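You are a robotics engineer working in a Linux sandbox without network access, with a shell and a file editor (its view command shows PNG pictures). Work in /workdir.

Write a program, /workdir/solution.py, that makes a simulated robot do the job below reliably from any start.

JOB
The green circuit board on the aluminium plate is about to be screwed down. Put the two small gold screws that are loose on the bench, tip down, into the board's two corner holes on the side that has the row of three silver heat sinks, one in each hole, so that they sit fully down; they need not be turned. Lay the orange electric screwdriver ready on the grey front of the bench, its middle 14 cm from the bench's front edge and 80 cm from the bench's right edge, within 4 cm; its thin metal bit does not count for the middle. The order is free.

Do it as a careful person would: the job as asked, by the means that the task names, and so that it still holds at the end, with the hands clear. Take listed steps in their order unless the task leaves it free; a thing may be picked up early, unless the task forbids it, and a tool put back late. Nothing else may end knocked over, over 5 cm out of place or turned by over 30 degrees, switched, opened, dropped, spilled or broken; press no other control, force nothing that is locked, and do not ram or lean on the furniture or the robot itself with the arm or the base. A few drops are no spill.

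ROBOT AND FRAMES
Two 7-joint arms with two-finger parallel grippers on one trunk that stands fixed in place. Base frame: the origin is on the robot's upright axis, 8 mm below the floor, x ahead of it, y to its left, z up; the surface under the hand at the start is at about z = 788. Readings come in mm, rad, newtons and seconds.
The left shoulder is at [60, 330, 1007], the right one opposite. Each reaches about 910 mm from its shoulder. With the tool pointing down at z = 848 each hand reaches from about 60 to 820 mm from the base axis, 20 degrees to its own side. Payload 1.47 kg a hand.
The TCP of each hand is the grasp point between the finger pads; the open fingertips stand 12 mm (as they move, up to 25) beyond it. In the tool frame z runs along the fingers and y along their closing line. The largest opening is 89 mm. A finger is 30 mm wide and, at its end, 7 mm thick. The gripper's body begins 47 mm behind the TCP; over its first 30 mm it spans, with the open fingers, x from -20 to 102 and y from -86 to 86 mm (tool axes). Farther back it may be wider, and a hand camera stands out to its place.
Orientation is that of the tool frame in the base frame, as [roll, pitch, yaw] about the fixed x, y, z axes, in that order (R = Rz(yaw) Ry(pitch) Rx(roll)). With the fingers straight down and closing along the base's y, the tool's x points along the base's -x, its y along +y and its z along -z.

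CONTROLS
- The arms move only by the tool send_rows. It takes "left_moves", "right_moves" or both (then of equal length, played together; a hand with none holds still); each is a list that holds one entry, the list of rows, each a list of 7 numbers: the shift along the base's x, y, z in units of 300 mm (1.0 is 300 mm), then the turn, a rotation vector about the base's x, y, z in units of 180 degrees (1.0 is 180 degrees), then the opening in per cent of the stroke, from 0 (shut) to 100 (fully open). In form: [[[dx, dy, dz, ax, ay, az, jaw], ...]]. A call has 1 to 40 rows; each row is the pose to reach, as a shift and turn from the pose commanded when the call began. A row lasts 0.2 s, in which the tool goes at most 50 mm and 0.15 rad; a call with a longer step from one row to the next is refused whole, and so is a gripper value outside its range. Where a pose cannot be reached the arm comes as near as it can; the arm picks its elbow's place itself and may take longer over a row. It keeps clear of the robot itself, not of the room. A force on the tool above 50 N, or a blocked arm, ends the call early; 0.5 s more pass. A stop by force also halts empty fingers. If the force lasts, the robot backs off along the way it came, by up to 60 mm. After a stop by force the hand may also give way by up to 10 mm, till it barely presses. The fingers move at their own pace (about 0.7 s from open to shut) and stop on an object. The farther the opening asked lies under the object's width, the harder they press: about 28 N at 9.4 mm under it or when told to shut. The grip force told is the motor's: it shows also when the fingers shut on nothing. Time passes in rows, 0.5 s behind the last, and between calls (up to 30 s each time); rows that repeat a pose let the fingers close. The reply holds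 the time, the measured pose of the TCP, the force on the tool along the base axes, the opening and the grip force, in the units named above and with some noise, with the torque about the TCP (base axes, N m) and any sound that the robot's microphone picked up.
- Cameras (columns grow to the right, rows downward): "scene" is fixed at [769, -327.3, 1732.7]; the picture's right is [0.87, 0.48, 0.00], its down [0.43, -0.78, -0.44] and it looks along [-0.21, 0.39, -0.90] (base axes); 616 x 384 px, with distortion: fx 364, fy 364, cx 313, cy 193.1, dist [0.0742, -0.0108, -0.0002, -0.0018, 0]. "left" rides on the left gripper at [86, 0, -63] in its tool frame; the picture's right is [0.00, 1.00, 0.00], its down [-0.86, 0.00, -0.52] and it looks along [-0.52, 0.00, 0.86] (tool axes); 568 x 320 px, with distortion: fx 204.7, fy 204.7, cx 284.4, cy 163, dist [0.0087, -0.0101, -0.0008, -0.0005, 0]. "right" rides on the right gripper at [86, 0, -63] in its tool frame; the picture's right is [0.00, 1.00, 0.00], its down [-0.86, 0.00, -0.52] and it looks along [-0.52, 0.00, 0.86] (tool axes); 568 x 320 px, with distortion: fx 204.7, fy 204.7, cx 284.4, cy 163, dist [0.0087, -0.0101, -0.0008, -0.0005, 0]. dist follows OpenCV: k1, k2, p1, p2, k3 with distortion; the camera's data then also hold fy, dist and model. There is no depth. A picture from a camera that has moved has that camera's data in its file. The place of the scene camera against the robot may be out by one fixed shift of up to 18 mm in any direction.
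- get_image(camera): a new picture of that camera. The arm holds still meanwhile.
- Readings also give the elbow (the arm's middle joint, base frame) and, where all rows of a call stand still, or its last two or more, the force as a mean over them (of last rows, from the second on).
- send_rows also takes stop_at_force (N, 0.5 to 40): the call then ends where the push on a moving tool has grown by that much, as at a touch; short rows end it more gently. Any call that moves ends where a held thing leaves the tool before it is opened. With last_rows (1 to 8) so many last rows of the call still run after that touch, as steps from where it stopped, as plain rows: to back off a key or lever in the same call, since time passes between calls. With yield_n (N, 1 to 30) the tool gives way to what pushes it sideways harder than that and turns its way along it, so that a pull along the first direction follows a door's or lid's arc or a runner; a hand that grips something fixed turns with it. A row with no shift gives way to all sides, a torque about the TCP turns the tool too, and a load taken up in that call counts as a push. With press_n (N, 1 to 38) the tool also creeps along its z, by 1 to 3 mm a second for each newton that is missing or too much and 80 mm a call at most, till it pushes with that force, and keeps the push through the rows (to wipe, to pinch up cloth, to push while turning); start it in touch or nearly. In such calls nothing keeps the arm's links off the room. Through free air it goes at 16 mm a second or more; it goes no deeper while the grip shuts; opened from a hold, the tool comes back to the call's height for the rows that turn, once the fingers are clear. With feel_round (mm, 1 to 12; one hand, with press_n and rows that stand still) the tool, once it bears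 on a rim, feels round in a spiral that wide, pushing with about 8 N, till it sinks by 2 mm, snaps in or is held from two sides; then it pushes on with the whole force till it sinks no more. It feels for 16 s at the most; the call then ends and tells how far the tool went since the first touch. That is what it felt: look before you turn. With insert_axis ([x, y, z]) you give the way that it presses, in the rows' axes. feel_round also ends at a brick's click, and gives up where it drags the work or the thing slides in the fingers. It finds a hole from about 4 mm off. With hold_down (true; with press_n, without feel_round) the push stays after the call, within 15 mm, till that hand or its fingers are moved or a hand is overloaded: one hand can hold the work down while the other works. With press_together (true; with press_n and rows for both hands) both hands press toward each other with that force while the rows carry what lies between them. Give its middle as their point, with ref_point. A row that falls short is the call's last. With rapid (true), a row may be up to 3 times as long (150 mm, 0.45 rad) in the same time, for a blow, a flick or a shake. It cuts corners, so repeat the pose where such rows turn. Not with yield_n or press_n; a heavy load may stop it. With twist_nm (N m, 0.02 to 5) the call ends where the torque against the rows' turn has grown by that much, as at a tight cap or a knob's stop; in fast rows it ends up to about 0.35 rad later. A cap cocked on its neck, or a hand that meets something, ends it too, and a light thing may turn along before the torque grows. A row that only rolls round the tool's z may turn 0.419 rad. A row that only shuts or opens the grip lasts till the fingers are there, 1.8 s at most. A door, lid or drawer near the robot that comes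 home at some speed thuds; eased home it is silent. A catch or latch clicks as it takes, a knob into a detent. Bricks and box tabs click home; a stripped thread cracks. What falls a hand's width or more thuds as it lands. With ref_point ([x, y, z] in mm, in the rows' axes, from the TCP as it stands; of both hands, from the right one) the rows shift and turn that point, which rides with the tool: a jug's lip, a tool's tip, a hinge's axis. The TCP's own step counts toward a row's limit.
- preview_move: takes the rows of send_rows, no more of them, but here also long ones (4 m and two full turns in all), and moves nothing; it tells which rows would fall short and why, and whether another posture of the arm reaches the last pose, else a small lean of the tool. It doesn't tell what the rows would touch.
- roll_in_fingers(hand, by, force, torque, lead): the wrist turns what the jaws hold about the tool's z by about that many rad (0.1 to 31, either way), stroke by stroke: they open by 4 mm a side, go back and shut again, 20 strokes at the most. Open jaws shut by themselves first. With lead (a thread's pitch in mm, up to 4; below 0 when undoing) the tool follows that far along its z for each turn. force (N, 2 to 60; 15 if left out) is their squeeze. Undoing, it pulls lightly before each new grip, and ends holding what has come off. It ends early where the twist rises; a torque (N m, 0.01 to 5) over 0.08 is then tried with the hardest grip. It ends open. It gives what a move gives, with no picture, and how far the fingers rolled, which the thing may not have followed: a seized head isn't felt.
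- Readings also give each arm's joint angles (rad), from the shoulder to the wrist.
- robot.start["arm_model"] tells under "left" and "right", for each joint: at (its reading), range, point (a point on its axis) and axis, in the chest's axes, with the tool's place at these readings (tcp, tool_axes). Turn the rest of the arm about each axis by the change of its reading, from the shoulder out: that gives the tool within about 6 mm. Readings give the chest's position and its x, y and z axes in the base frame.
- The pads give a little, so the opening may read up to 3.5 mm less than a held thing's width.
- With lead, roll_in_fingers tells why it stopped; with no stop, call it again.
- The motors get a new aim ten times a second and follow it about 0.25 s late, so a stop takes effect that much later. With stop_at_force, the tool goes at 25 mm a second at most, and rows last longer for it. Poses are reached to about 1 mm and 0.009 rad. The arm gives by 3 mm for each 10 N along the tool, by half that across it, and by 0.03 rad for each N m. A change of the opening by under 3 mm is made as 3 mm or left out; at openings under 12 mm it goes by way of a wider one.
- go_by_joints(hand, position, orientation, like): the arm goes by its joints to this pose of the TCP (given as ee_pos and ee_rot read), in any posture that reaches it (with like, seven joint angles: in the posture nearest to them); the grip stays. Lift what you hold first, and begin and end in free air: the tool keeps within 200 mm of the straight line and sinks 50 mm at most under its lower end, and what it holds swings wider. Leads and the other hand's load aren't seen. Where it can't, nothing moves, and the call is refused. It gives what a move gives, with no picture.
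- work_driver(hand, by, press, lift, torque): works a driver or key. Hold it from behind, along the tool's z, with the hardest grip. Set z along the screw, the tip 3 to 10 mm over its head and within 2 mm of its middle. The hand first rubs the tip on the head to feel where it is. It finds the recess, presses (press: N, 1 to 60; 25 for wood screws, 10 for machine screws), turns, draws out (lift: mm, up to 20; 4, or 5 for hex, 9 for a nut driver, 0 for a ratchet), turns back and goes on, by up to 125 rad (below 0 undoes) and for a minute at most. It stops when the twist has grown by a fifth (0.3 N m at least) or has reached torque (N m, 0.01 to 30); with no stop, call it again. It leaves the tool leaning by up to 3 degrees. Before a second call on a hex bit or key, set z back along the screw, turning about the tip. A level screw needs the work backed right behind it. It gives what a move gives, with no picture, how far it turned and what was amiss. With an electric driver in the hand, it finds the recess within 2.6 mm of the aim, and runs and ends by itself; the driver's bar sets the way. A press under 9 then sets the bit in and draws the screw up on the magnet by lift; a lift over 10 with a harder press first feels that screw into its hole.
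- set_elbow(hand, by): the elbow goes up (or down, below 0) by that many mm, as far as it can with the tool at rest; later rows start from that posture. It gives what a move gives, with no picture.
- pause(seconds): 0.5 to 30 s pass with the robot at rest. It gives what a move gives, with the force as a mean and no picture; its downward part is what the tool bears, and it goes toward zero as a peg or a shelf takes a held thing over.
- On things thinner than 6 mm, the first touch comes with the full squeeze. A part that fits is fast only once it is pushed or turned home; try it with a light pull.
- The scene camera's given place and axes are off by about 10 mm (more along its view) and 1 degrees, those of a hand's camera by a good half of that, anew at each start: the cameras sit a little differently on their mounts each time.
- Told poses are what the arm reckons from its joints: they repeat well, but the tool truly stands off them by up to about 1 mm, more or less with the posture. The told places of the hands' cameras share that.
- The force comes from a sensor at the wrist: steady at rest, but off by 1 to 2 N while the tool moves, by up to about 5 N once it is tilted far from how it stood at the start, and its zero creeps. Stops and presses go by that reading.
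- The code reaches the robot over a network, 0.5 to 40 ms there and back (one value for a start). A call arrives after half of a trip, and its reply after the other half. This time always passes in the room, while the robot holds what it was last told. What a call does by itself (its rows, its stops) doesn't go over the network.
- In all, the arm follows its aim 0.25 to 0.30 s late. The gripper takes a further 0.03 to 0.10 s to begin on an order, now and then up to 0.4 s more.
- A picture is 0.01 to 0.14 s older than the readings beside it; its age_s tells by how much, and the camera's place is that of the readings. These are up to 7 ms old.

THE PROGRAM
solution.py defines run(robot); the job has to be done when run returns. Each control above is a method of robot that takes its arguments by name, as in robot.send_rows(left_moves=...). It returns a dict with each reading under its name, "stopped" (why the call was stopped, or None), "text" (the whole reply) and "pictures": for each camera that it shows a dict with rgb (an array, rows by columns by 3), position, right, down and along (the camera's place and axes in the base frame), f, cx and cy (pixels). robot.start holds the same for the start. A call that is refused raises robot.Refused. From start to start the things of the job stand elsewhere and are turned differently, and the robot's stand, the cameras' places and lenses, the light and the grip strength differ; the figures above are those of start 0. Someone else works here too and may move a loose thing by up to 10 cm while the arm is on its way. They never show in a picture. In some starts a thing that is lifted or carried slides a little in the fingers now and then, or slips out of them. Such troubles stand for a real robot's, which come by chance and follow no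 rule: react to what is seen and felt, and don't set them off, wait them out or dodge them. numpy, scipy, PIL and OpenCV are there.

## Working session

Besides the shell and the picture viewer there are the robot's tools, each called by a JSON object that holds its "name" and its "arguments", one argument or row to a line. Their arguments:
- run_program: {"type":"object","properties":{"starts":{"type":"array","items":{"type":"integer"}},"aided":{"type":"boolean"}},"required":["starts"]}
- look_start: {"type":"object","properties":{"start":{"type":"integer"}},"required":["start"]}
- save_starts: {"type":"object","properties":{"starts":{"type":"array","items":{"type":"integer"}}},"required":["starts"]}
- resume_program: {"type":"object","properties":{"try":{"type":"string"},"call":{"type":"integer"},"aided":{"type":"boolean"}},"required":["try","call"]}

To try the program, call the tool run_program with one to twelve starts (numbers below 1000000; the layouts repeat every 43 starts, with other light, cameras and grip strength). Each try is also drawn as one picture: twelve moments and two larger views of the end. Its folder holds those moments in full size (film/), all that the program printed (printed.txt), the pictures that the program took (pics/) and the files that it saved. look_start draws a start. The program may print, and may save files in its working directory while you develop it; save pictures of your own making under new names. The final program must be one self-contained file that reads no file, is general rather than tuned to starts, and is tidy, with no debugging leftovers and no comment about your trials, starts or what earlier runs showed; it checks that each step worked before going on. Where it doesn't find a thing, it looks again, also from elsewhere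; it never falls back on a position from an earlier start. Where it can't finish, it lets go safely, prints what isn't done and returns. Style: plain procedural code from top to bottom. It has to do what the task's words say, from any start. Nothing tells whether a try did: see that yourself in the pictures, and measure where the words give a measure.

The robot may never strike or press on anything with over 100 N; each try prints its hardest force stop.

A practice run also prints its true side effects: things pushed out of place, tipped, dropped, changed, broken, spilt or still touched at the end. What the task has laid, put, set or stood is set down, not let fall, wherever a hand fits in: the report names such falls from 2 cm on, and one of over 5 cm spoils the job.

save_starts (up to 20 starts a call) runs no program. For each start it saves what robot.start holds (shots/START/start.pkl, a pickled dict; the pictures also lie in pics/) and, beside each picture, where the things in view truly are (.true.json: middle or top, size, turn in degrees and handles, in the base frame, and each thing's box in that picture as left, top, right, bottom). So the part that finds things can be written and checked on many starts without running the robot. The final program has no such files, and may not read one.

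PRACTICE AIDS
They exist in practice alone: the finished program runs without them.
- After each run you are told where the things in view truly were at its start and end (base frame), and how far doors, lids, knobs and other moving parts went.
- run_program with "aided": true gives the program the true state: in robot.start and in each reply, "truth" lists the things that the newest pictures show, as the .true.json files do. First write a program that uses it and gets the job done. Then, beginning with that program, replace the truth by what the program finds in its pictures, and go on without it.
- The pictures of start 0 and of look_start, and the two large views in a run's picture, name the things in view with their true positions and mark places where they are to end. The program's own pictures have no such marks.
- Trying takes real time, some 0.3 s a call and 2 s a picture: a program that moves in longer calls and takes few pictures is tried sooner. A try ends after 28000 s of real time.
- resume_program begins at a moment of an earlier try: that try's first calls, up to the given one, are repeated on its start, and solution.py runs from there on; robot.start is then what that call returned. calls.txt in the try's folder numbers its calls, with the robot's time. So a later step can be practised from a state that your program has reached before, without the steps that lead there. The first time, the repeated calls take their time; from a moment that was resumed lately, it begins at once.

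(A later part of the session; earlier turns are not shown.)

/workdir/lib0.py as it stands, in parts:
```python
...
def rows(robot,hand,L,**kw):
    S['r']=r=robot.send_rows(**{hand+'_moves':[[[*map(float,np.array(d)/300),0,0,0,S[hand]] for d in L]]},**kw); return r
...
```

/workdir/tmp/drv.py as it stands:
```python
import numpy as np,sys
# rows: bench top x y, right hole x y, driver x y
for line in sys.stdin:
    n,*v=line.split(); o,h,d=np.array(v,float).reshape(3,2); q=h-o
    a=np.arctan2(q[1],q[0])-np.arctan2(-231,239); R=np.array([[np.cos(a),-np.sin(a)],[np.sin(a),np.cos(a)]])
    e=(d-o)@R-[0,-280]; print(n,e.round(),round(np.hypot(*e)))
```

{"name": "run_program", "arguments": {
  "starts": [20,21,22,23,24,25,26,27,28,29,30,31]
}}

```text
start 20: the program ran to its end; ended at 334 s after 246 calls; force stops 0; side effects: none; picture: runs/051_start20/film.png
truly, at the start (base frame, mm): board screw middle [381.0, 385.0, 786.0], turned -85.0 degrees; near left screw hole top [581.0, 310.0, 797.0], turned -85.0 degrees; near right screw hole top [604.0, 145.0, 797.0], turned -85.0 degrees; electric screwdriver middle [580.0, -58.0, 809.0], turned -161.0 degrees; grey bench front top [344.0, 351.0, 787.0], turned -85.0 degrees; direction switch middle [583.0, -54.0, 833.0], slid to 0.0 (shut 0.0, open 9.0); screwdriver trigger middle [632.0, -64.0, 809.0], turned to -0.0 degrees (shut 0.0, open 6.0); torque ring middle [675.0, -23.0, 809.0], turned to 0.0 degrees (shut -60.0, open 60.0); air screwdriver bit middle [690.0, 12.0, 796.0], turned to 0.0 degrees (shut 0.0, open 360.0); screwdriver bit middle [714.0, -10.0, 809.0], turned to -0.0 degrees (shut 0.0, open 360.0); bright blue parts bin middle [507.0, 611.0, 810.0], turned -87.0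 degrees; aluminium chassis plate middle [686.0, 216.0, 835.0], turned -82.0 degrees; coiled air hose middle [847.0, -78.0, 1047.0]; thermistor wire middle [750.0, 139.0, 843.0]; dark blue parts bin middle [582.0, 612.0, 807.0], turned -86.0 degrees; power board middle [664.0, 237.0, 827.0], turned -82.0 degrees
truly, at the end (base frame, mm): board screw middle [581.0, 310.0, 796.0], turned -85.0 degrees; near left screw hole top [581.0, 310.0, 797.0], turned -85.0 degrees; board screw middle [604.0, 144.0, 796.0], turned -102.0 degrees; near right screw hole top [604.0, 145.0, 797.0], turned -85.0 degrees; electric screwdriver middle [378.0, 82.0, 809.0], turned -85.0 degrees; grey bench front top [344.0, 351.0, 787.0], turned -85.0 degrees; screwdriver bit middle [362.0, 224.0, 809.0], turned to 0.0 degrees (shut 0.0, open 360.0); bright blue parts bin middle [507.0, 611.0, 810.0], turned -87.0 degrees; torque ring middle [366.0, 183.0, 809.0], turned to -0.0 degrees (shut -60.0, open 60.0); dark blue parts bin middle [582.0, 612.0, 807.0], turned -86.0 degrees; screwdriver trigger middle [395.0, 131.0, 809.0], turned to -0.0 degrees (shut 0.0, open 6.0); direction switch middle [374.0, 86.0, 833.0], slid to 0.0 (shut 0.0, open 9.0); screwdriver cord middle [676.0, -397.0, 793.0]
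truly, parts that move: direction switch slides from 0 (shut) to 9 (open) mm: 0 at the start, 0 to 0 on the way, 0 at the end; screwdriver trigger turns from 0 (shut) to 6 (open) degrees: -0 at the start, -0 to -0 on the way, -0 at the end; torque ring turns from -60 (shut) to 60 (open) degrees: 0 at the start, 0 to 0 on the way, -0 at the end; air screwdriver bit turns from 0 (shut) to 360 (open) degrees: 0 at the start, 0 to 0 on the way, 0 at the end; screwdriver bit turns from 0 (shut) to 360 (open) degrees: -0 at the start, -0 to -0 on the way, 0 at the end; air screwdriver lever turns from 0 (shut) to 6 (open) degrees: -0 at the start, -0 to -0 on the way, -0 at the end

start 21: the program ran to its end; ended at 428 s after 302 calls; force stops 0; side effects: none; picture: runs/051_start21/film.png
truly, at the start (base frame, mm): near left screw hole top [705.0, 179.0, 790.0], turned -89.0 degrees; near right screw hole top [717.0, 13.0, 790.0], turned -89.0 degrees; electric screwdriver middle [642.0, -258.0, 802.0], turned -112.0 degrees; grey bench front top [472.0, 237.0, 780.0], turned -89.0 degrees; torque ring middle [677.0, -163.0, 802.0], turned to -0.0 degrees (shut -60.0, open 60.0); screwdriver trigger middle [680.0, -223.0, 802.0], turned to -0.0 degrees (shut 0.0, open 6.0); screwdriver bit middle [692.0, -125.0, 802.0], turned to -0.0 degrees (shut 0.0, open 360.0)
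truly, at the end (base frame, mm): board screw middle [705.0, 179.0, 789.0], turned -135.0 degrees; near left screw hole top [705.0, 179.0, 790.0], turned -89.0 degrees; board screw middle [717.0, 13.0, 789.0], turned -95.0 degrees; near right screw hole top [717.0, 13.0, 790.0], turned -89.0 degrees; electric screwdriver middle [492.0, -34.0, 802.0], turned -89.0 degrees; grey bench front top [472.0, 237.0, 780.0], turned -89.0 degrees; bright blue parts bin middle [652.0, 485.0, 803.0], turned -91.0 degrees
truly, parts that move: torque ring turns from -60 (shut) to 60 (open) degrees: -0 at the start, -0 to -0 on the way, 0 at the end; screwdriver trigger turns from 0 (shut) to 6 (open) degrees: -0 at the start, -0 to -0 on the way, -0 at the end; screwdriver bit turns from 0 (shut) to 360 (open) degrees: -0 at the start, -0 to -0 on the way, -0 at the end; direction switch slides from 0 (shut) to 9 (open) mm: 0 at the start, 0 to 0 on the way, 0 at the end; air screwdriver bit turns from 0 (shut) to 360 (open) degrees: 0 at the start, 0 to 0 on the way, 0 at the end; air screwdriver lever turns from 0 (shut) to 6 (open) degrees: -0 at the start, -0 to -0 on the way, -0 at the end

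start 22: the program ran to its end; ended at 364 s after 259 calls; force stops 0; side effects: none; picture: runs/051_start22/film.png
truly, at the start (base frame, mm): board screw middle [471.0, 275.0, 780.0], turned -92.0 degrees; near left screw hole top [660.0, 174.0, 791.0], turned -92.0 degrees; near right screw hole top [661.0, 7.0, 791.0], turned -92.0 degrees; electric screwdriver middle [581.0, -217.0, 804.0], turned 179.0 degrees; grey bench front top [430.0, 246.0, 782.0], turned -92.0 degrees; direction switch middle [585.0, -214.0, 828.0], slid to 0.0 (shut 0.0, open 9.0); screwdriver trigger middle [628.0, -240.0, 804.0], turned to -0.0 degrees (shut 0.0, open 6.0); torque ring middle [682.0, -216.0, 804.0], turned to 0.0 degrees (shut -60.0, open 60.0); screwdriver bit middle [724.0, -216.0, 804.0], turned to -0.0 degrees (shut 0.0, open 360.0); air screwdriver bit middle [729.0, -135.0, 790.0], turned to 0.0 degrees (shut 0.0, open 360.0); aluminium chassis plate middle [752.0, 68.0, 829.0], turned -89.0 degrees; power board middle [733.0, 92.0, 821.0], turned -89.0 degrees; sensor lead middle [806.0, -98.0, 797.0]; sensor lead middle [806.0, -94.0, 797.0]; small panel lug middle [801.0, -230.0, 784.0], turned -173.0 degrees; coiled air hose middle [873.0, -245.0, 1041.0]
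truly, at the end (base frame, mm): board screw middle [660.0, 174.0, 790.0], turned -106.0 degrees; near left screw hole top [660.0, 174.0, 791.0], turned -92.0 degrees; board screw middle [661.0, 7.0, 790.0], turned -96.0 degrees; near right screw hole top [661.0, 7.0, 791.0], turned -92.0 degrees; electric screwdriver middle [431.0, -24.0, 804.0], turned -93.0 degrees; grey bench front top [430.0, 246.0, 782.0], turned -92.0 degrees; bright blue parts bin middle [626.0, 483.0, 805.0], turned -94.0 degrees; screwdriver cord middle [652.0, -535.0, 787.0]; screwdriver bit middle [435.0, 118.0, 804.0], turned to 0.0 degrees (shut 0.0, open 360.0)
truly, parts that move: direction switch slides from 0 (shut) to 9 (open) mm: 0 at the start, 0 to 0 on the way, 0 at the end; screwdriver trigger turns from 0 (shut) to 6 (open) degrees: -0 at the start, -0 to -0 on the way, -0 at the end; torque ring turns from -60 (shut) to 60 (open) degrees: 0 at the start, 0 to 0 on the way, -0 at the end; screwdriver bit turns from 0 (shut) to 360 (open) degrees: -0 at the start, -0 to -0 on the way, 0 at the end; air screwdriver bit turns from 0 (shut) to 360 (open) degrees: 0 at the start, 0 to 0 on the way, 0 at the end

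start 23: the program ran to its end; ended at 348 s after 250 calls; force stops 0; side effects: none; picture: runs/051_start23/film.png
truly, at the start (base frame, mm): near left screw hole top [725.0, 143.0, 795.0], turned -93.0 degrees; near right screw hole top [724.0, -24.0, 795.0], turned -93.0 degrees; electric screwdriver middle [653.0, -284.0, 808.0], turned -125.0 degrees; grey bench front top [496.0, 218.0, 786.0], turned -93.0 degrees; screwdriver trigger middle [698.0, -259.0, 808.0], turned to -0.0 degrees (shut 0.0, open 6.0); torque ring middle [709.0, -200.0, 808.0], turned to -0.0 degrees (shut -60.0, open 60.0); screwdriver bit middle [733.0, -166.0, 808.0], turned to -0.0 degrees (shut 0.0, open 360.0)
truly, at the end (base frame, mm): board screw middle [725.0, 143.0, 795.0], turned -90.0 degrees; near left screw hole top [725.0, 143.0, 795.0], turned -93.0 degrees; board screw middle [724.0, -24.0, 795.0], turned -90.0 degrees; near right screw hole top [724.0, -24.0, 795.0], turned -93.0 degrees; electric screwdriver middle [496.0, -51.0, 808.0], turned -94.0 degrees; grey bench front top [496.0, 218.0, 786.0], turned -93.0 degrees; bright blue parts bin middle [695.0, 452.0, 809.0], turned -95.0 degrees
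truly, parts that move: screwdriver trigger turns from 0 (shut) to 6 (open) degrees: -0 at the start, -0 to -0 on the way, -0 at the end; torque ring turns from -60 (shut) to 60 (open) degrees: -0 at the start, -0 to -0 on the way, 0 at the end; screwdriver bit turns from 0 (shut) to 360 (open) degrees: -0 at the start, -0 to -0 on the way, -0 at the end; direction switch slides from 0 (shut) to 9 (open) mm: 0 at the start, 0 to 0 on the way, 0 at the end; air screwdriver bit turns from 0 (shut) to 360 (open) degrees: 0 at the start, 0 to 0 on the way, 0 at the end; air screwdriver lever turns from 0 (shut) to 6 (open) degrees: -0 at the start, -0 to -0 on the way, -0 at the end

start 24: the program ran to its end; ended at 436 s after 310 calls; force stops 0; side effects: none; picture: runs/051_start24/film.png
truly, at the start (base frame, mm): near left screw hole top [686.0, 105.0, 788.0], turned -92.0 degrees; board screw middle [491.0, 35.0, 778.0], turned -92.0 degrees; near right screw hole top [689.0, -62.0, 788.0], turned -92.0 degrees; electric screwdriver middle [575.0, -252.0, 801.0], turned -99.0 degrees; grey bench front top [457.0, 176.0, 779.0], turned -92.0 degrees; direction switch middle [572.0, -247.0, 825.0], slid to 0.0 (shut 0.0, open 9.0); screwdriver trigger middle [604.0, -209.0, 801.0], turned to -0.0 degrees (shut 0.0, open 6.0); torque ring middle [587.0, -151.0, 801.0], turned to -0.0 degrees (shut -60.0, open 60.0); screwdriver bit middle [593.0, -111.0, 801.0], turned to -0.0 degrees (shut 0.0, open 360.0); air screwdriver bit middle [758.0, -204.0, 787.0], turned to 0.0 degrees (shut 0.0, open 360.0); coiled air hose middle [902.0, -313.0, 1039.0]; small panel lug middle [829.0, -299.0, 781.0], turned -173.0 degrees; sensor lead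 middle [834.0, -166.0, 794.0]; aluminium chassis plate middle [779.0, -1.0, 826.0], turned -89.0 degrees; sensor lead middle [834.0, -163.0, 794.0]; thermistor wire middle [833.0, -85.0, 835.0]
truly, at the end (base frame, mm): board screw middle [687.0, 106.0, 787.0], turned -101.0 degrees; near left screw hole top [686.0, 105.0, 788.0], turned -92.0 degrees; board screw middle [689.0, -62.0, 787.0], turned -96.0 degrees; near right screw hole top [689.0, -62.0, 788.0], turned -92.0 degrees; electric screwdriver middle [460.0, -93.0, 801.0], turned -92.0 degrees; grey bench front top [457.0, 176.0, 779.0], turned -92.0 degrees; bright blue parts bin middle [651.0, 413.0, 802.0], turned -94.0 degrees; direction switch middle [457.0, -89.0, 825.0], slid to 0.0 (shut 0.0, open 9.0)
truly, parts that move: direction switch slides from 0 (shut) to 9 (open) mm: 0 at the start, 0 to 0 on the way, 0 at the end; screwdriver trigger turns from 0 (shut) to 6 (open) degrees: -0 at the start, -0 to -0 on the way, -0 at the end; torque ring turns from -60 (shut) to 60 (open) degrees: -0 at the start, -0 to -0 on the way, -0 at the end; screwdriver bit turns from 0 (shut) to 360 (open) degrees: -0 at the start, -0 to -0 on the way, 0 at the end; air screwdriver bit turns from 0 (shut) to 360 (open) degrees: 0 at the start, 0 to 0 on the way, 0 at the end

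start 25: the program ran to its end; ended at 367 s after 254 calls; force stops 0; side effects: none; picture: runs/051_start25/film.png
truly, at the start (base frame, mm): near left screw hole top [674.0, 139.0, 792.0], turned -89.0 degrees; near right screw hole top [687.0, -28.0, 792.0], turned -89.0 degrees; electric screwdriver middle [660.0, -300.0, 805.0], turned -90.0 degrees; grey bench front top [441.0, 196.0, 783.0], turned -89.0 degrees; screwdriver bit middle [658.0, -157.0, 805.0], turned to -0.0 degrees (shut 0.0, open 360.0); torque ring middle [658.0, -198.0, 805.0], turned to -0.0 degrees (shut -60.0, open 60.0); direction switch middle [657.0, -296.0, 829.0], slid to 0.0 (shut 0.0, open 9.0); screwdriver trigger middle [682.0, -253.0, 805.0], turned to -0.0 degrees (shut 0.0, open 6.0); air screwdriver bit middle [764.0, -166.0, 791.0], turned to 0.0 degrees (shut 0.0, open 360.0); bright blue parts bin middle [620.0, 444.0, 806.0], turned -91.0 degrees; power board middle [753.0, 61.0, 822.0], turned -86.0 degrees; aluminium chassis plate middle [773.0, 38.0, 830.0], turned -86.0 degrees
truly, at the end (base frame, mm): board screw middle [674.0, 139.0, 791.0], turned -98.0 degrees; near left screw hole top [674.0, 139.0, 792.0], turned -89.0 degrees; board screw middle [687.0, -28.0, 791.0], turned -110.0 degrees; near right screw hole top [687.0, -28.0, 792.0], turned -89.0 degrees; electric screwdriver middle [455.0, -73.0, 805.0], turned -89.0 degrees; grey bench front top [441.0, 196.0, 783.0], turned -89.0 degrees; bright blue parts bin middle [620.0, 444.0, 806.0], turned -91.0 degrees; dark blue parts bin middle [696.0, 440.0, 803.0], turned -90.0 degrees
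truly, parts that move: screwdriver bit turns from 0 (shut) to 360 (open) degrees: -0 at the start, -0 to -0 on the way, 0 at the end; torque ring turns from -60 (shut) to 60 (open) degrees: -0 at the start, -0 to -0 on the way, -0 at the end; direction switch slides from 0 (shut) to 9 (open) mm: 0 at the start, 0 to 0 on the way, 0 at the end; screwdriver trigger turns from 0 (shut) to 6 (open) degrees: -0 at the start, -0 to -0 on the way, -0 at the end; air screwdriver bit turns from 0 (shut) to 360 (open) degrees: 0 at the start, 0 to 0 on the way, 0 at the end; air screwdriver lever turns from 0 (shut) to 6 (open) degrees: -0 at the start, -0 to -0 on the way, -0 at the end

start 26: the program ran to its end; ended at 565 s after 396 calls; force stops 0; side effects: none; picture: runs/051_start26/film.png
truly, at the start (base frame, mm): near left screw hole top [624.0, 122.0, 781.0], turned -95.0 degrees; near right screw hole top [617.0, -45.0, 781.0], turned -95.0 degrees; electric screwdriver middle [529.0, -304.0, 793.0], turned -99.0 degrees; grey bench front top [398.0, 206.0, 771.0], turned -95.0 degrees; screwdriver bit middle [548.0, -163.0, 793.0], turned to -0.0 degrees (shut 0.0, open 360.0); torque ring middle [541.0, -204.0, 793.0], turned to -0.0 degrees (shut -60.0, open 60.0); direction switch middle [526.0, -300.0, 818.0], slid to 0.0 (shut 0.0, open 9.0); screwdriver trigger middle [558.0, -261.0, 793.0], turned to -0.0 degrees (shut 0.0, open 6.0); bright blue parts bin middle [606.0, 432.0, 794.0], turned -97.0 degrees; power board middle [692.0, 36.0, 811.0], turned -92.0 degrees; dark blue parts bin middle [680.0, 419.0, 791.0], turned -97.0 degrees; air screwdriver bit middle [677.0, -191.0, 780.0], turned to 0.0 degrees (shut 0.0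, open 360.0)
truly, at the end (base frame, mm): board screw middle [623.0, 122.0, 780.0], turned -124.0 degrees; near left screw hole top [624.0, 122.0, 781.0], turned -95.0 degrees; board screw middle [617.0, -45.0, 780.0], turned -116.0 degrees; near right screw hole top [617.0, -45.0, 781.0], turned -95.0 degrees; electric screwdriver middle [385.0, -63.0, 793.0], turned -96.0 degrees; grey bench front top [398.0, 206.0, 771.0], turned -95.0 degrees; bright blue parts bin middle [606.0, 432.0, 794.0], turned -97.0 degrees; screwdriver cord middle [585.0, -599.0, 777.0]; dark blue parts bin middle [680.0, 419.0, 791.0], turned -97.0 degrees
truly, parts that move: screwdriver bit turns from 0 (shut) to 360 (open) degrees: -0 at the start, -0 to -0 on the way, 0 at the end; torque ring turns from -60 (shut) to 60 (open) degrees: -0 at the start, -0 to -0 on the way, -0 at the end; direction switch slides from 0 (shut) to 9 (open) mm: 0 at the start, 0 to 0 on the way, 0 at the end; screwdriver trigger turns from 0 (shut) to 6 (open) degrees: -0 at the start, -0 to -0 on the way, -0 at the end; air screwdriver bit turns from 0 (shut) to 360 (open) degrees: 0 at the start, 0 to 0 on the way, 0 at the end; air screwdriver lever turns from 0 (shut) to 6 (open) degrees: -0 at the start, -0 to -0 on the way, -0 at the end

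start 27: the program ran to its end; ended at 372 s after 269 calls; force stops 0; side effects: none; picture: runs/051_start27/film.png
truly, at the start (base frame, mm): near left screw hole top [579.0, 247.0, 787.0], turned -90.0 degrees; near right screw hole top [588.0, 80.0, 787.0], turned -90.0 degrees; electric screwdriver middle [575.0, -181.0, 799.0], turned -127.0 degrees; grey bench front top [347.0, 310.0, 777.0], turned -90.0 degrees; direction switch middle [575.0, -176.0, 824.0], slid to 0.0 (shut 0.0, open 9.0); bright blue parts bin middle [534.0, 554.0, 800.0], turned -92.0 degrees; torque ring middle [633.0, -98.0, 799.0], turned to -0.0 degrees (shut -60.0, open 60.0); screwdriver trigger middle [621.0, -156.0, 799.0], turned to -0.0 degrees (shut 0.0, open 6.0); dark blue parts bin middle [609.0, 547.0, 797.0], turned -92.0 degrees; screwdriver bit middle [658.0, -65.0, 799.0], turned to -0.0 degrees (shut 0.0, open 360.0); air screwdriver bit middle [661.0, -60.0, 786.0], turned to 0.0 degrees (shut 0.0, open 360.0); power board middle [656.0, 167.0, 817.0], turned -87.0 degrees; dark green screw box middle [691.0, 522.0, 803.0], turned -92.0 degrees; aluminium chassis plate middle [676.0, 143.0, 825.0], turned -87.0 degrees; coiled air hose middle [809.0, -164.0, 1037.0]; thermistor wire middle [732.0, 61.0, 833.0]
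truly, at the end (base frame, mm): board screw middle [579.0, 247.0, 786.0], turned -93.0 degrees; near left screw hole top [579.0, 247.0, 787.0], turned -90.0 degrees; board screw middle [588.0, 80.0, 786.0], turned -102.0 degrees; near right screw hole top [588.0, 80.0, 787.0], turned -90.0 degrees; electric screwdriver middle [355.0, 35.0, 799.0], turned -90.0 degrees; grey bench front top [347.0, 310.0, 777.0], turned -90.0 degrees; bright blue parts bin middle [534.0, 554.0, 800.0], turned -92.0 degrees; screwdriver bit middle [352.0, 178.0, 799.0], turned to 0.0 degrees (shut 0.0, open 360.0); screwdriver cord middle [609.0, -478.0, 783.0]; dark blue parts bin middle [609.0, 547.0, 797.0], turned -92.0 degrees; torque ring middle [352.0, 136.0, 799.0], turned to -0.0 degrees (shut -60.0, open 60.0); screwdriver trigger middle [377.0, 82.0, 799.0], turned to -0.0 degrees (shut 0.0, open 6.0); dark green screw box middle [691.0, 522.0, 803.0], turned -92.0 degrees
truly, parts that move: direction switch slides from 0 (shut) to 9 (open) mm: 0 at the start, 0 to 0 on the way, 0 at the end; torque ring turns from -60 (shut) to 60 (open) degrees: -0 at the start, -0 to -0 on the way, -0 at the end; screwdriver trigger turns from 0 (shut) to 6 (open) degrees: -0 at the start, -0 to -0 on the way, -0 at the end; screwdriver bit turns from 0 (shut) to 360 (open) degrees: -0 at the start, -0 to -0 on the way, 0 at the end; air screwdriver bit turns from 0 (shut) to 360 (open) degrees: 0 at the start, 0 to 0 on the way, 0 at the end; air screwdriver lever turns from 0 (shut) to 6 (open) degrees: -0 at the start, -0 to -0 on the way, -0 at the end

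start 28: the program ran to its end; ended at 378 s after 271 calls; force stops 0; side effects: none; picture: runs/051_start28/film.png
truly, at the start (base frame, mm): board screw middle [404.0, 312.0, 770.0], turned -92.0 degrees; near left screw hole top [594.0, 214.0, 780.0], turned -92.0 degrees; board screw middle [399.0, 142.0, 770.0], turned -92.0 degrees; near right screw hole top [597.0, 47.0, 780.0], turned -92.0 degrees; electric screwdriver middle [596.0, -223.0, 793.0], turned -79.0 degrees; grey bench front top [363.0, 283.0, 771.0], turned -92.0 degrees; screwdriver bit middle [565.0, -84.0, 793.0], turned to -0.0 degrees (shut 0.0, open 360.0); torque ring middle [573.0, -125.0, 793.0], turned to -0.0 degrees (shut -60.0, open 60.0); direction switch middle [592.0, -220.0, 817.0], slid to 0.0 (shut 0.0, open 9.0); screwdriver trigger middle [608.0, -173.0, 793.0], turned to -0.0 degrees (shut 0.0, open 6.0); air screwdriver bit middle [667.0, -95.0, 779.0], turned to 0.0 degrees (shut 0.0, open 360.0); aluminium chassis plate middle [687.0, 108.0, 818.0], turned -89.0 degrees; thermistor wire middle [742.0, 25.0, 827.0]; power board middle [668.0, 132.0, 810.0], turned -89.0 degrees; sensor lead middle [743.0, -56.0, 786.0]; sensor lead middle [744.0, -53.0, 786.0]
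truly, at the end (base frame, mm): board screw middle [594.0, 214.0, 779.0], turned -107.0 degrees; near left screw hole top [594.0, 214.0, 780.0], turned -92.0 degrees; board screw middle [597.0, 47.0, 779.0], turned -111.0 degrees; near right screw hole top [597.0, 47.0, 780.0], turned -92.0 degrees; electric screwdriver middle [369.0, 10.0, 793.0], turned -92.0 degrees; grey bench front top [363.0, 283.0, 771.0], turned -92.0 degrees; bright blue parts bin middle [556.0, 522.0, 794.0], turned -94.0 degrees; screwdriver cord middle [593.0, -509.0, 776.0]; screwdriver bit middle [371.0, 152.0, 793.0], turned to 0.0 degrees (shut 0.0, open 360.0); dark blue parts bin middle [631.0, 514.0, 791.0], turned -93.0 degrees; torque ring middle [369.0, 111.0, 793.0], turned to -0.0 degrees (shut -60.0, open 60.0)
truly, parts that move: screwdriver bit turns from 0 (shut) to 360 (open) degrees: -0 at the start, -0 to -0 on the way, 0 at the end; torque ring turns from -60 (shut) to 60 (open) degrees: -0 at the start, -0 to -0 on the way, -0 at the end; direction switch slides from 0 (shut) to 9 (open) mm: 0 at the start, 0 to 0 on the way, 0 at the end; screwdriver trigger turns from 0 (shut) to 6 (open) degrees: -0 at the start, -0 to -0 on the way, -0 at the end; air screwdriver bit turns from 0 (shut) to 360 (open) degrees: 0 at the start, 0 to 0 on the way, 0 at the end; air screwdriver lever turns from 0 (shut) to 6 (open) degrees: -0 at the start, -0 to -0 on the way, -0 at the end

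start 29: the program ran to its end; ended at 392 s after 280 calls; force stops 0; side effects: none; picture: runs/051_start29/film.png
truly, at the start (base frame, mm): board screw middle [505.0, 244.0, 772.0], turned -94.0 degrees; near left screw hole top [690.0, 137.0, 783.0], turned -94.0 degrees; near right screw hole top [686.0, -30.0, 783.0], turned -94.0 degrees; electric screwdriver middle [591.0, -290.0, 796.0], turned -116.0 degrees; grey bench front top [463.0, 217.0, 774.0], turned -94.0 degrees; direction switch middle [590.0, -285.0, 820.0], slid to 0.0 (shut 0.0, open 9.0); torque ring middle [632.0, -198.0, 796.0], turned to -0.0 degrees (shut -60.0, open 60.0); screwdriver bit middle [650.0, -160.0, 796.0], turned to -0.0 degrees (shut 0.0, open 360.0); screwdriver trigger middle [631.0, -257.0, 796.0], turned to -0.0 degrees (shut 0.0, open 6.0); air screwdriver bit middle [748.0, -175.0, 782.0], turned to 0.0 degrees (shut 0.0, open 360.0); aluminium chassis plate middle [778.0, 27.0, 821.0], turned -91.0 degrees; power board middle [760.0, 52.0, 813.0], turned -91.0 degrees; bright blue parts bin middle [667.0, 447.0, 797.0], turned -96.0 degrees; thermistor wire middle [829.0, -59.0, 829.0]; sensor lead middle [826.0, -140.0, 789.0]; sensor lead middle [827.0, -137.0, 789.0]
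truly, at the end (base frame, mm): board screw middle [690.0, 137.0, 782.0], turned -101.0 degrees; near left screw hole top [690.0, 137.0, 783.0], turned -94.0 degrees; board screw middle [686.0, -30.0, 782.0], turned -108.0 degrees; near right screw hole top [686.0, -30.0, 783.0], turned -94.0 degrees; electric screwdriver middle [453.0, -54.0, 796.0], turned -95.0 degrees; grey bench front top [463.0, 217.0, 774.0], turned -94.0 degrees; bright blue parts bin middle [667.0, 447.0, 797.0], turned -96.0 degrees
truly, parts that move: direction switch slides from 0 (shut) to 9 (open) mm: 0 at the start, 0 to 0 on the way, 0 at the end; torque ring turns from -60 (shut) to 60 (open) degrees: -0 at the start, -0 to -0 on the way, 0 at the end; screwdriver bit turns from 0 (shut) to 360 (open) degrees: -0 at the start, -0 to -0 on the way, -0 at the end; screwdriver trigger turns from 0 (shut) to 6 (open) degrees: -0 at the start, -0 to -0 on the way, -0 at the end; air screwdriver bit turns from 0 (shut) to 360 (open) degrees: 0 at the start, 0 to 0 on the way, 0 at the end; air screwdriver lever turns from 0 (shut) to 6 (open) degrees: -0 at the start, -0 to -0 on the way, -0 at the end

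start 30: the program ran to its end; ended at 441 s after 308 calls; force stops 0; side effects: none; picture: runs/051_start30/film.png
truly, at the start (base frame, mm): board screw middle [391.0, 208.0, 778.0], turned -88.0 degrees; near left screw hole top [586.0, 122.0, 789.0], turned -88.0 degrees; board screw middle [397.0, 38.0, 778.0], turned -88.0 degrees; near right screw hole top [600.0, -44.0, 789.0], turned -88.0 degrees; electric screwdriver middle [492.0, -253.0, 801.0], turned -89.0 degrees; grey bench front top [352.0, 177.0, 779.0], turned -88.0 degrees; direction switch middle [489.0, -249.0, 825.0], slid to 0.0 (shut 0.0, open 9.0); torque ring middle [487.0, -152.0, 801.0], turned to -0.0 degrees (shut -60.0, open 60.0); screwdriver trigger middle [513.0, -205.0, 801.0], turned to -0.0 degrees (shut 0.0, open 6.0); screwdriver bit middle [486.0, -110.0, 801.0], turned to -0.0 degrees (shut 0.0, open 360.0); power board middle [665.0, 45.0, 819.0], turned -85.0 degrees; air screwdriver bit middle [679.0, -181.0, 788.0], turned to 0.0 degrees (shut 0.0, open 360.0); bright blue parts bin middle [529.0, 427.0, 802.0], turned -90.0 degrees; dark blue parts bin middle [604.0, 424.0, 799.0], turned -90.0 degrees; aluminium chassis plate middle [686.0, 23.0, 827.0], turned -85.0 degrees; thermistor wire middle [746.0, -57.0, 835.0]
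truly, at the end (base frame, mm): board screw middle [586.0, 123.0, 788.0], turned -108.0 degrees; near left screw hole top [586.0, 122.0, 789.0], turned -88.0 degrees; board screw middle [600.0, -44.0, 788.0], turned -103.0 degrees; near right screw hole top [600.0, -44.0, 789.0], turned -88.0 degrees; electric screwdriver middle [373.0, -90.0, 801.0], turned -88.0 degrees; grey bench front top [352.0, 177.0, 779.0], turned -88.0 degrees; bright blue parts bin middle [529.0, 427.0, 802.0], turned -90.0 degrees; dark blue parts bin middle [604.0, 424.0, 799.0], turned -90.0 degrees; screwdriver cord middle [645.0, -597.0, 785.0]; dark green screw box middle [687.0, 402.0, 805.0], turned -90.0 degrees
truly, parts that move: direction switch slides from 0 (shut) to 9 (open) mm: 0 at the start, 0 to 0 on the way, 0 at the end; torque ring turns from -60 (shut) to 60 (open) degrees: -0 at the start, -0 to -0 on the way, 0 at the end; screwdriver trigger turns from 0 (shut) to 6 (open) degrees: -0 at the start, -0 to -0 on the way, -0 at the end; screwdriver bit turns from 0 (shut) to 360 (open) degrees: -0 at the start, -0 to -0 on the way, -0 at the end; air screwdriver bit turns from 0 (shut) to 360 (open) degrees: 0 at the start, 0 to 0 on the way, 0 at the end

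start 31: the program ran to its end; ended at 361 s after 261 calls; force stops 0; side effects: none; picture: runs/051_start31/film.png
truly, at the start (base frame, mm): near left screw hole top [699.0, 150.0, 799.0], turned -92.0 degrees; near right screw hole top [701.0, -17.0, 799.0], turned -92.0 degrees; electric screwdriver middle [577.0, -232.0, 812.0], turned -164.0 degrees; grey bench front top [470.0, 221.0, 790.0], turned -92.0 degrees; direction switch middle [580.0, -228.0, 836.0], slid to 0.0 (shut 0.0, open 9.0); screwdriver trigger middle [628.0, -240.0, 812.0], turned to -0.0 degrees (shut 0.0, open 6.0); torque ring middle [673.0, -200.0, 812.0], turned to 0.0 degrees (shut -60.0, open 60.0); screwdriver bit middle [713.0, -189.0, 812.0], turned to -0.0 degrees (shut 0.0, open 360.0); air screwdriver bit middle [770.0, -160.0, 798.0], turned to 0.0 degrees (shut 0.0, open 360.0); aluminium chassis plate middle [792.0, 43.0, 837.0], turned -89.0 degrees; power board middle [773.0, 67.0, 829.0], turned -89.0 degrees
truly, at the end (base frame, mm): board screw middle [699.0, 150.0, 798.0], turned -88.0 degrees; near left screw hole top [699.0, 150.0, 799.0], turned -92.0 degrees; board screw middle [702.0, -17.0, 798.0], turned -113.0 degrees; near right screw hole top [701.0, -17.0, 799.0], turned -92.0 degrees; electric screwdriver middle [470.0, -48.0, 812.0], turned -93.0 degrees; grey bench front top [470.0, 221.0, 790.0], turned -92.0 degrees; bright blue parts bin middle [665.0, 458.0, 813.0], turned -94.0 degrees
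truly, parts that move: direction switch slides from 0 (shut) to 9 (open) mm: 0 at the start, 0 to 0 on the way, 0 at the end; screwdriver trigger turns from 0 (shut) to 6 (open) degrees: -0 at the start, -0 to -0 on the way, -0 at the end; torque ring turns from -60 (shut) to 60 (open) degrees: 0 at the start, 0 to 0 on the way, -0 at the end; screwdriver bit turns from 0 (shut) to 360 (open) degrees: -0 at the start, -0 to -0 on the way, 0 at the end; air screwdriver bit turns from 0 (shut) to 360 (open) degrees: 0 at the start, 0 to 0 on the way, 0 at the end; air screwdriver lever turns from 0 (shut) to 6 (open) degrees: -0 at the start, -0 to -0 on the way, -0 at the end
```

```bash
cd /workdir && cp solution.py tmp/final_051.py && python3 tmp/drv.py <<'EOF'
20 344 351 604 145 378 82
21 472 237 717 13 492 -34
22 430 246 661 7 431 -24
23 496 218 724 -24 496 -51
24 457 176 689 -62 460 -93
25 441 196 687 -28 455 -73
26 398 206 617 -45 385 -63
27 347 310 588 80 355 35
28 363 283 597 47 369 10
29 463 217 686 -30 453 -54
30 352 177 600 -44 373 -90
31 470 221 701 -17 470 -48
EOF
cat runs/051_start*/printed.txt | wc -c; sed -n 60,64p runs/051_start26/calls.txt | cut -c1-300; ls runs/051_start26/pics | head -5; for s in 20 21 22 23 24 25 26 27 28 29 30 31; do echo -n "$s:$(ls runs/051_start$s/pics/*.png | wc -l) "; done; head -c 500 $(ls runs/051_start26/pics/*.json | sed -n 8p)
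```

```text
20 [7. 9.] 12
21 [12.  9.] 15
22 [10. 10.] 14
23 [13. 11.] 17
24 [11. 11.] 16
25 [ 6. 11.] 12
26 [10. 11.] 15
27 [6. 5.] 8
28 [12.  7.] 14
29 [8. 9.] 12
30 [10. 12.] 16
31 [ 9. 11.] 14
0
60 69.5 s send_rows
61 70.8 s send_rows
62 72.5 s send_rows
63 74.2 s send_rows
64 76.0 s send_rows
000_left.json
000_left.png
000_right.json
000_right.png
000_scene.json
20:44 21:48 22:44 23:48 24:49 25:46 26:65 27:46 28:46 29:50 30:50 31:47 {"position": [473.9, 41.6, 937.9], "right": [-0.0041, 1.0, 0.0024], "down": [0.5069, 0.0001, 0.862], "along": [0.862, 0.0048, -0.5069], "f": 204.7, "cx": 284.4, "cy": 163.0, "fy": 204.7, "dist": [0.0087, -0.0101, -0.0008, -0.0005, 0], "model": "radial", "age_s": 0.052}
```

```bash
cd /workdir && cat > tmp/closeups.py <<'EOF'
import sys,glob,json,cv2,numpy as np
run=sys.argv[1]; rows=[]; N=22
for s in sys.argv[2:]:
    ims=[]
    for f in sorted(glob.glob(f'/workdir/runs/{run}_start{s}/pics/*.png')):
        j=json.load(open(f[:-3]+'json'))
        if 'scene' in f or j['position'][2]>915 or abs(j['right'][1])<.93: continue
        im=cv2.resize(cv2.imread(f)[180:240,266:302],None,fx=2,fy=2,interpolation=cv2.INTER_CUBIC)
        if (im[...,2].astype(int)-im[...,0]>90).mean()>.3: continue
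        cv2.putText(im,(s+':' if not ims else '')+f.split('/')[-1][:3],(1,10),0,.35,(0,255,255)); ims.append(im)
    for k in range(0,len(ims),N):
        r=ims[k:k+N]; rows.append(np.hstack(r+[0*r[0]]*(N-len(r))))
cv2.imwrite('/workdir/tmp/m.png',np.vstack(rows))
EOF
python3 tmp/closeups.py 051 20 21 22 23 24 25 26 27 28 29 30 31
```

```text
(no output)
```

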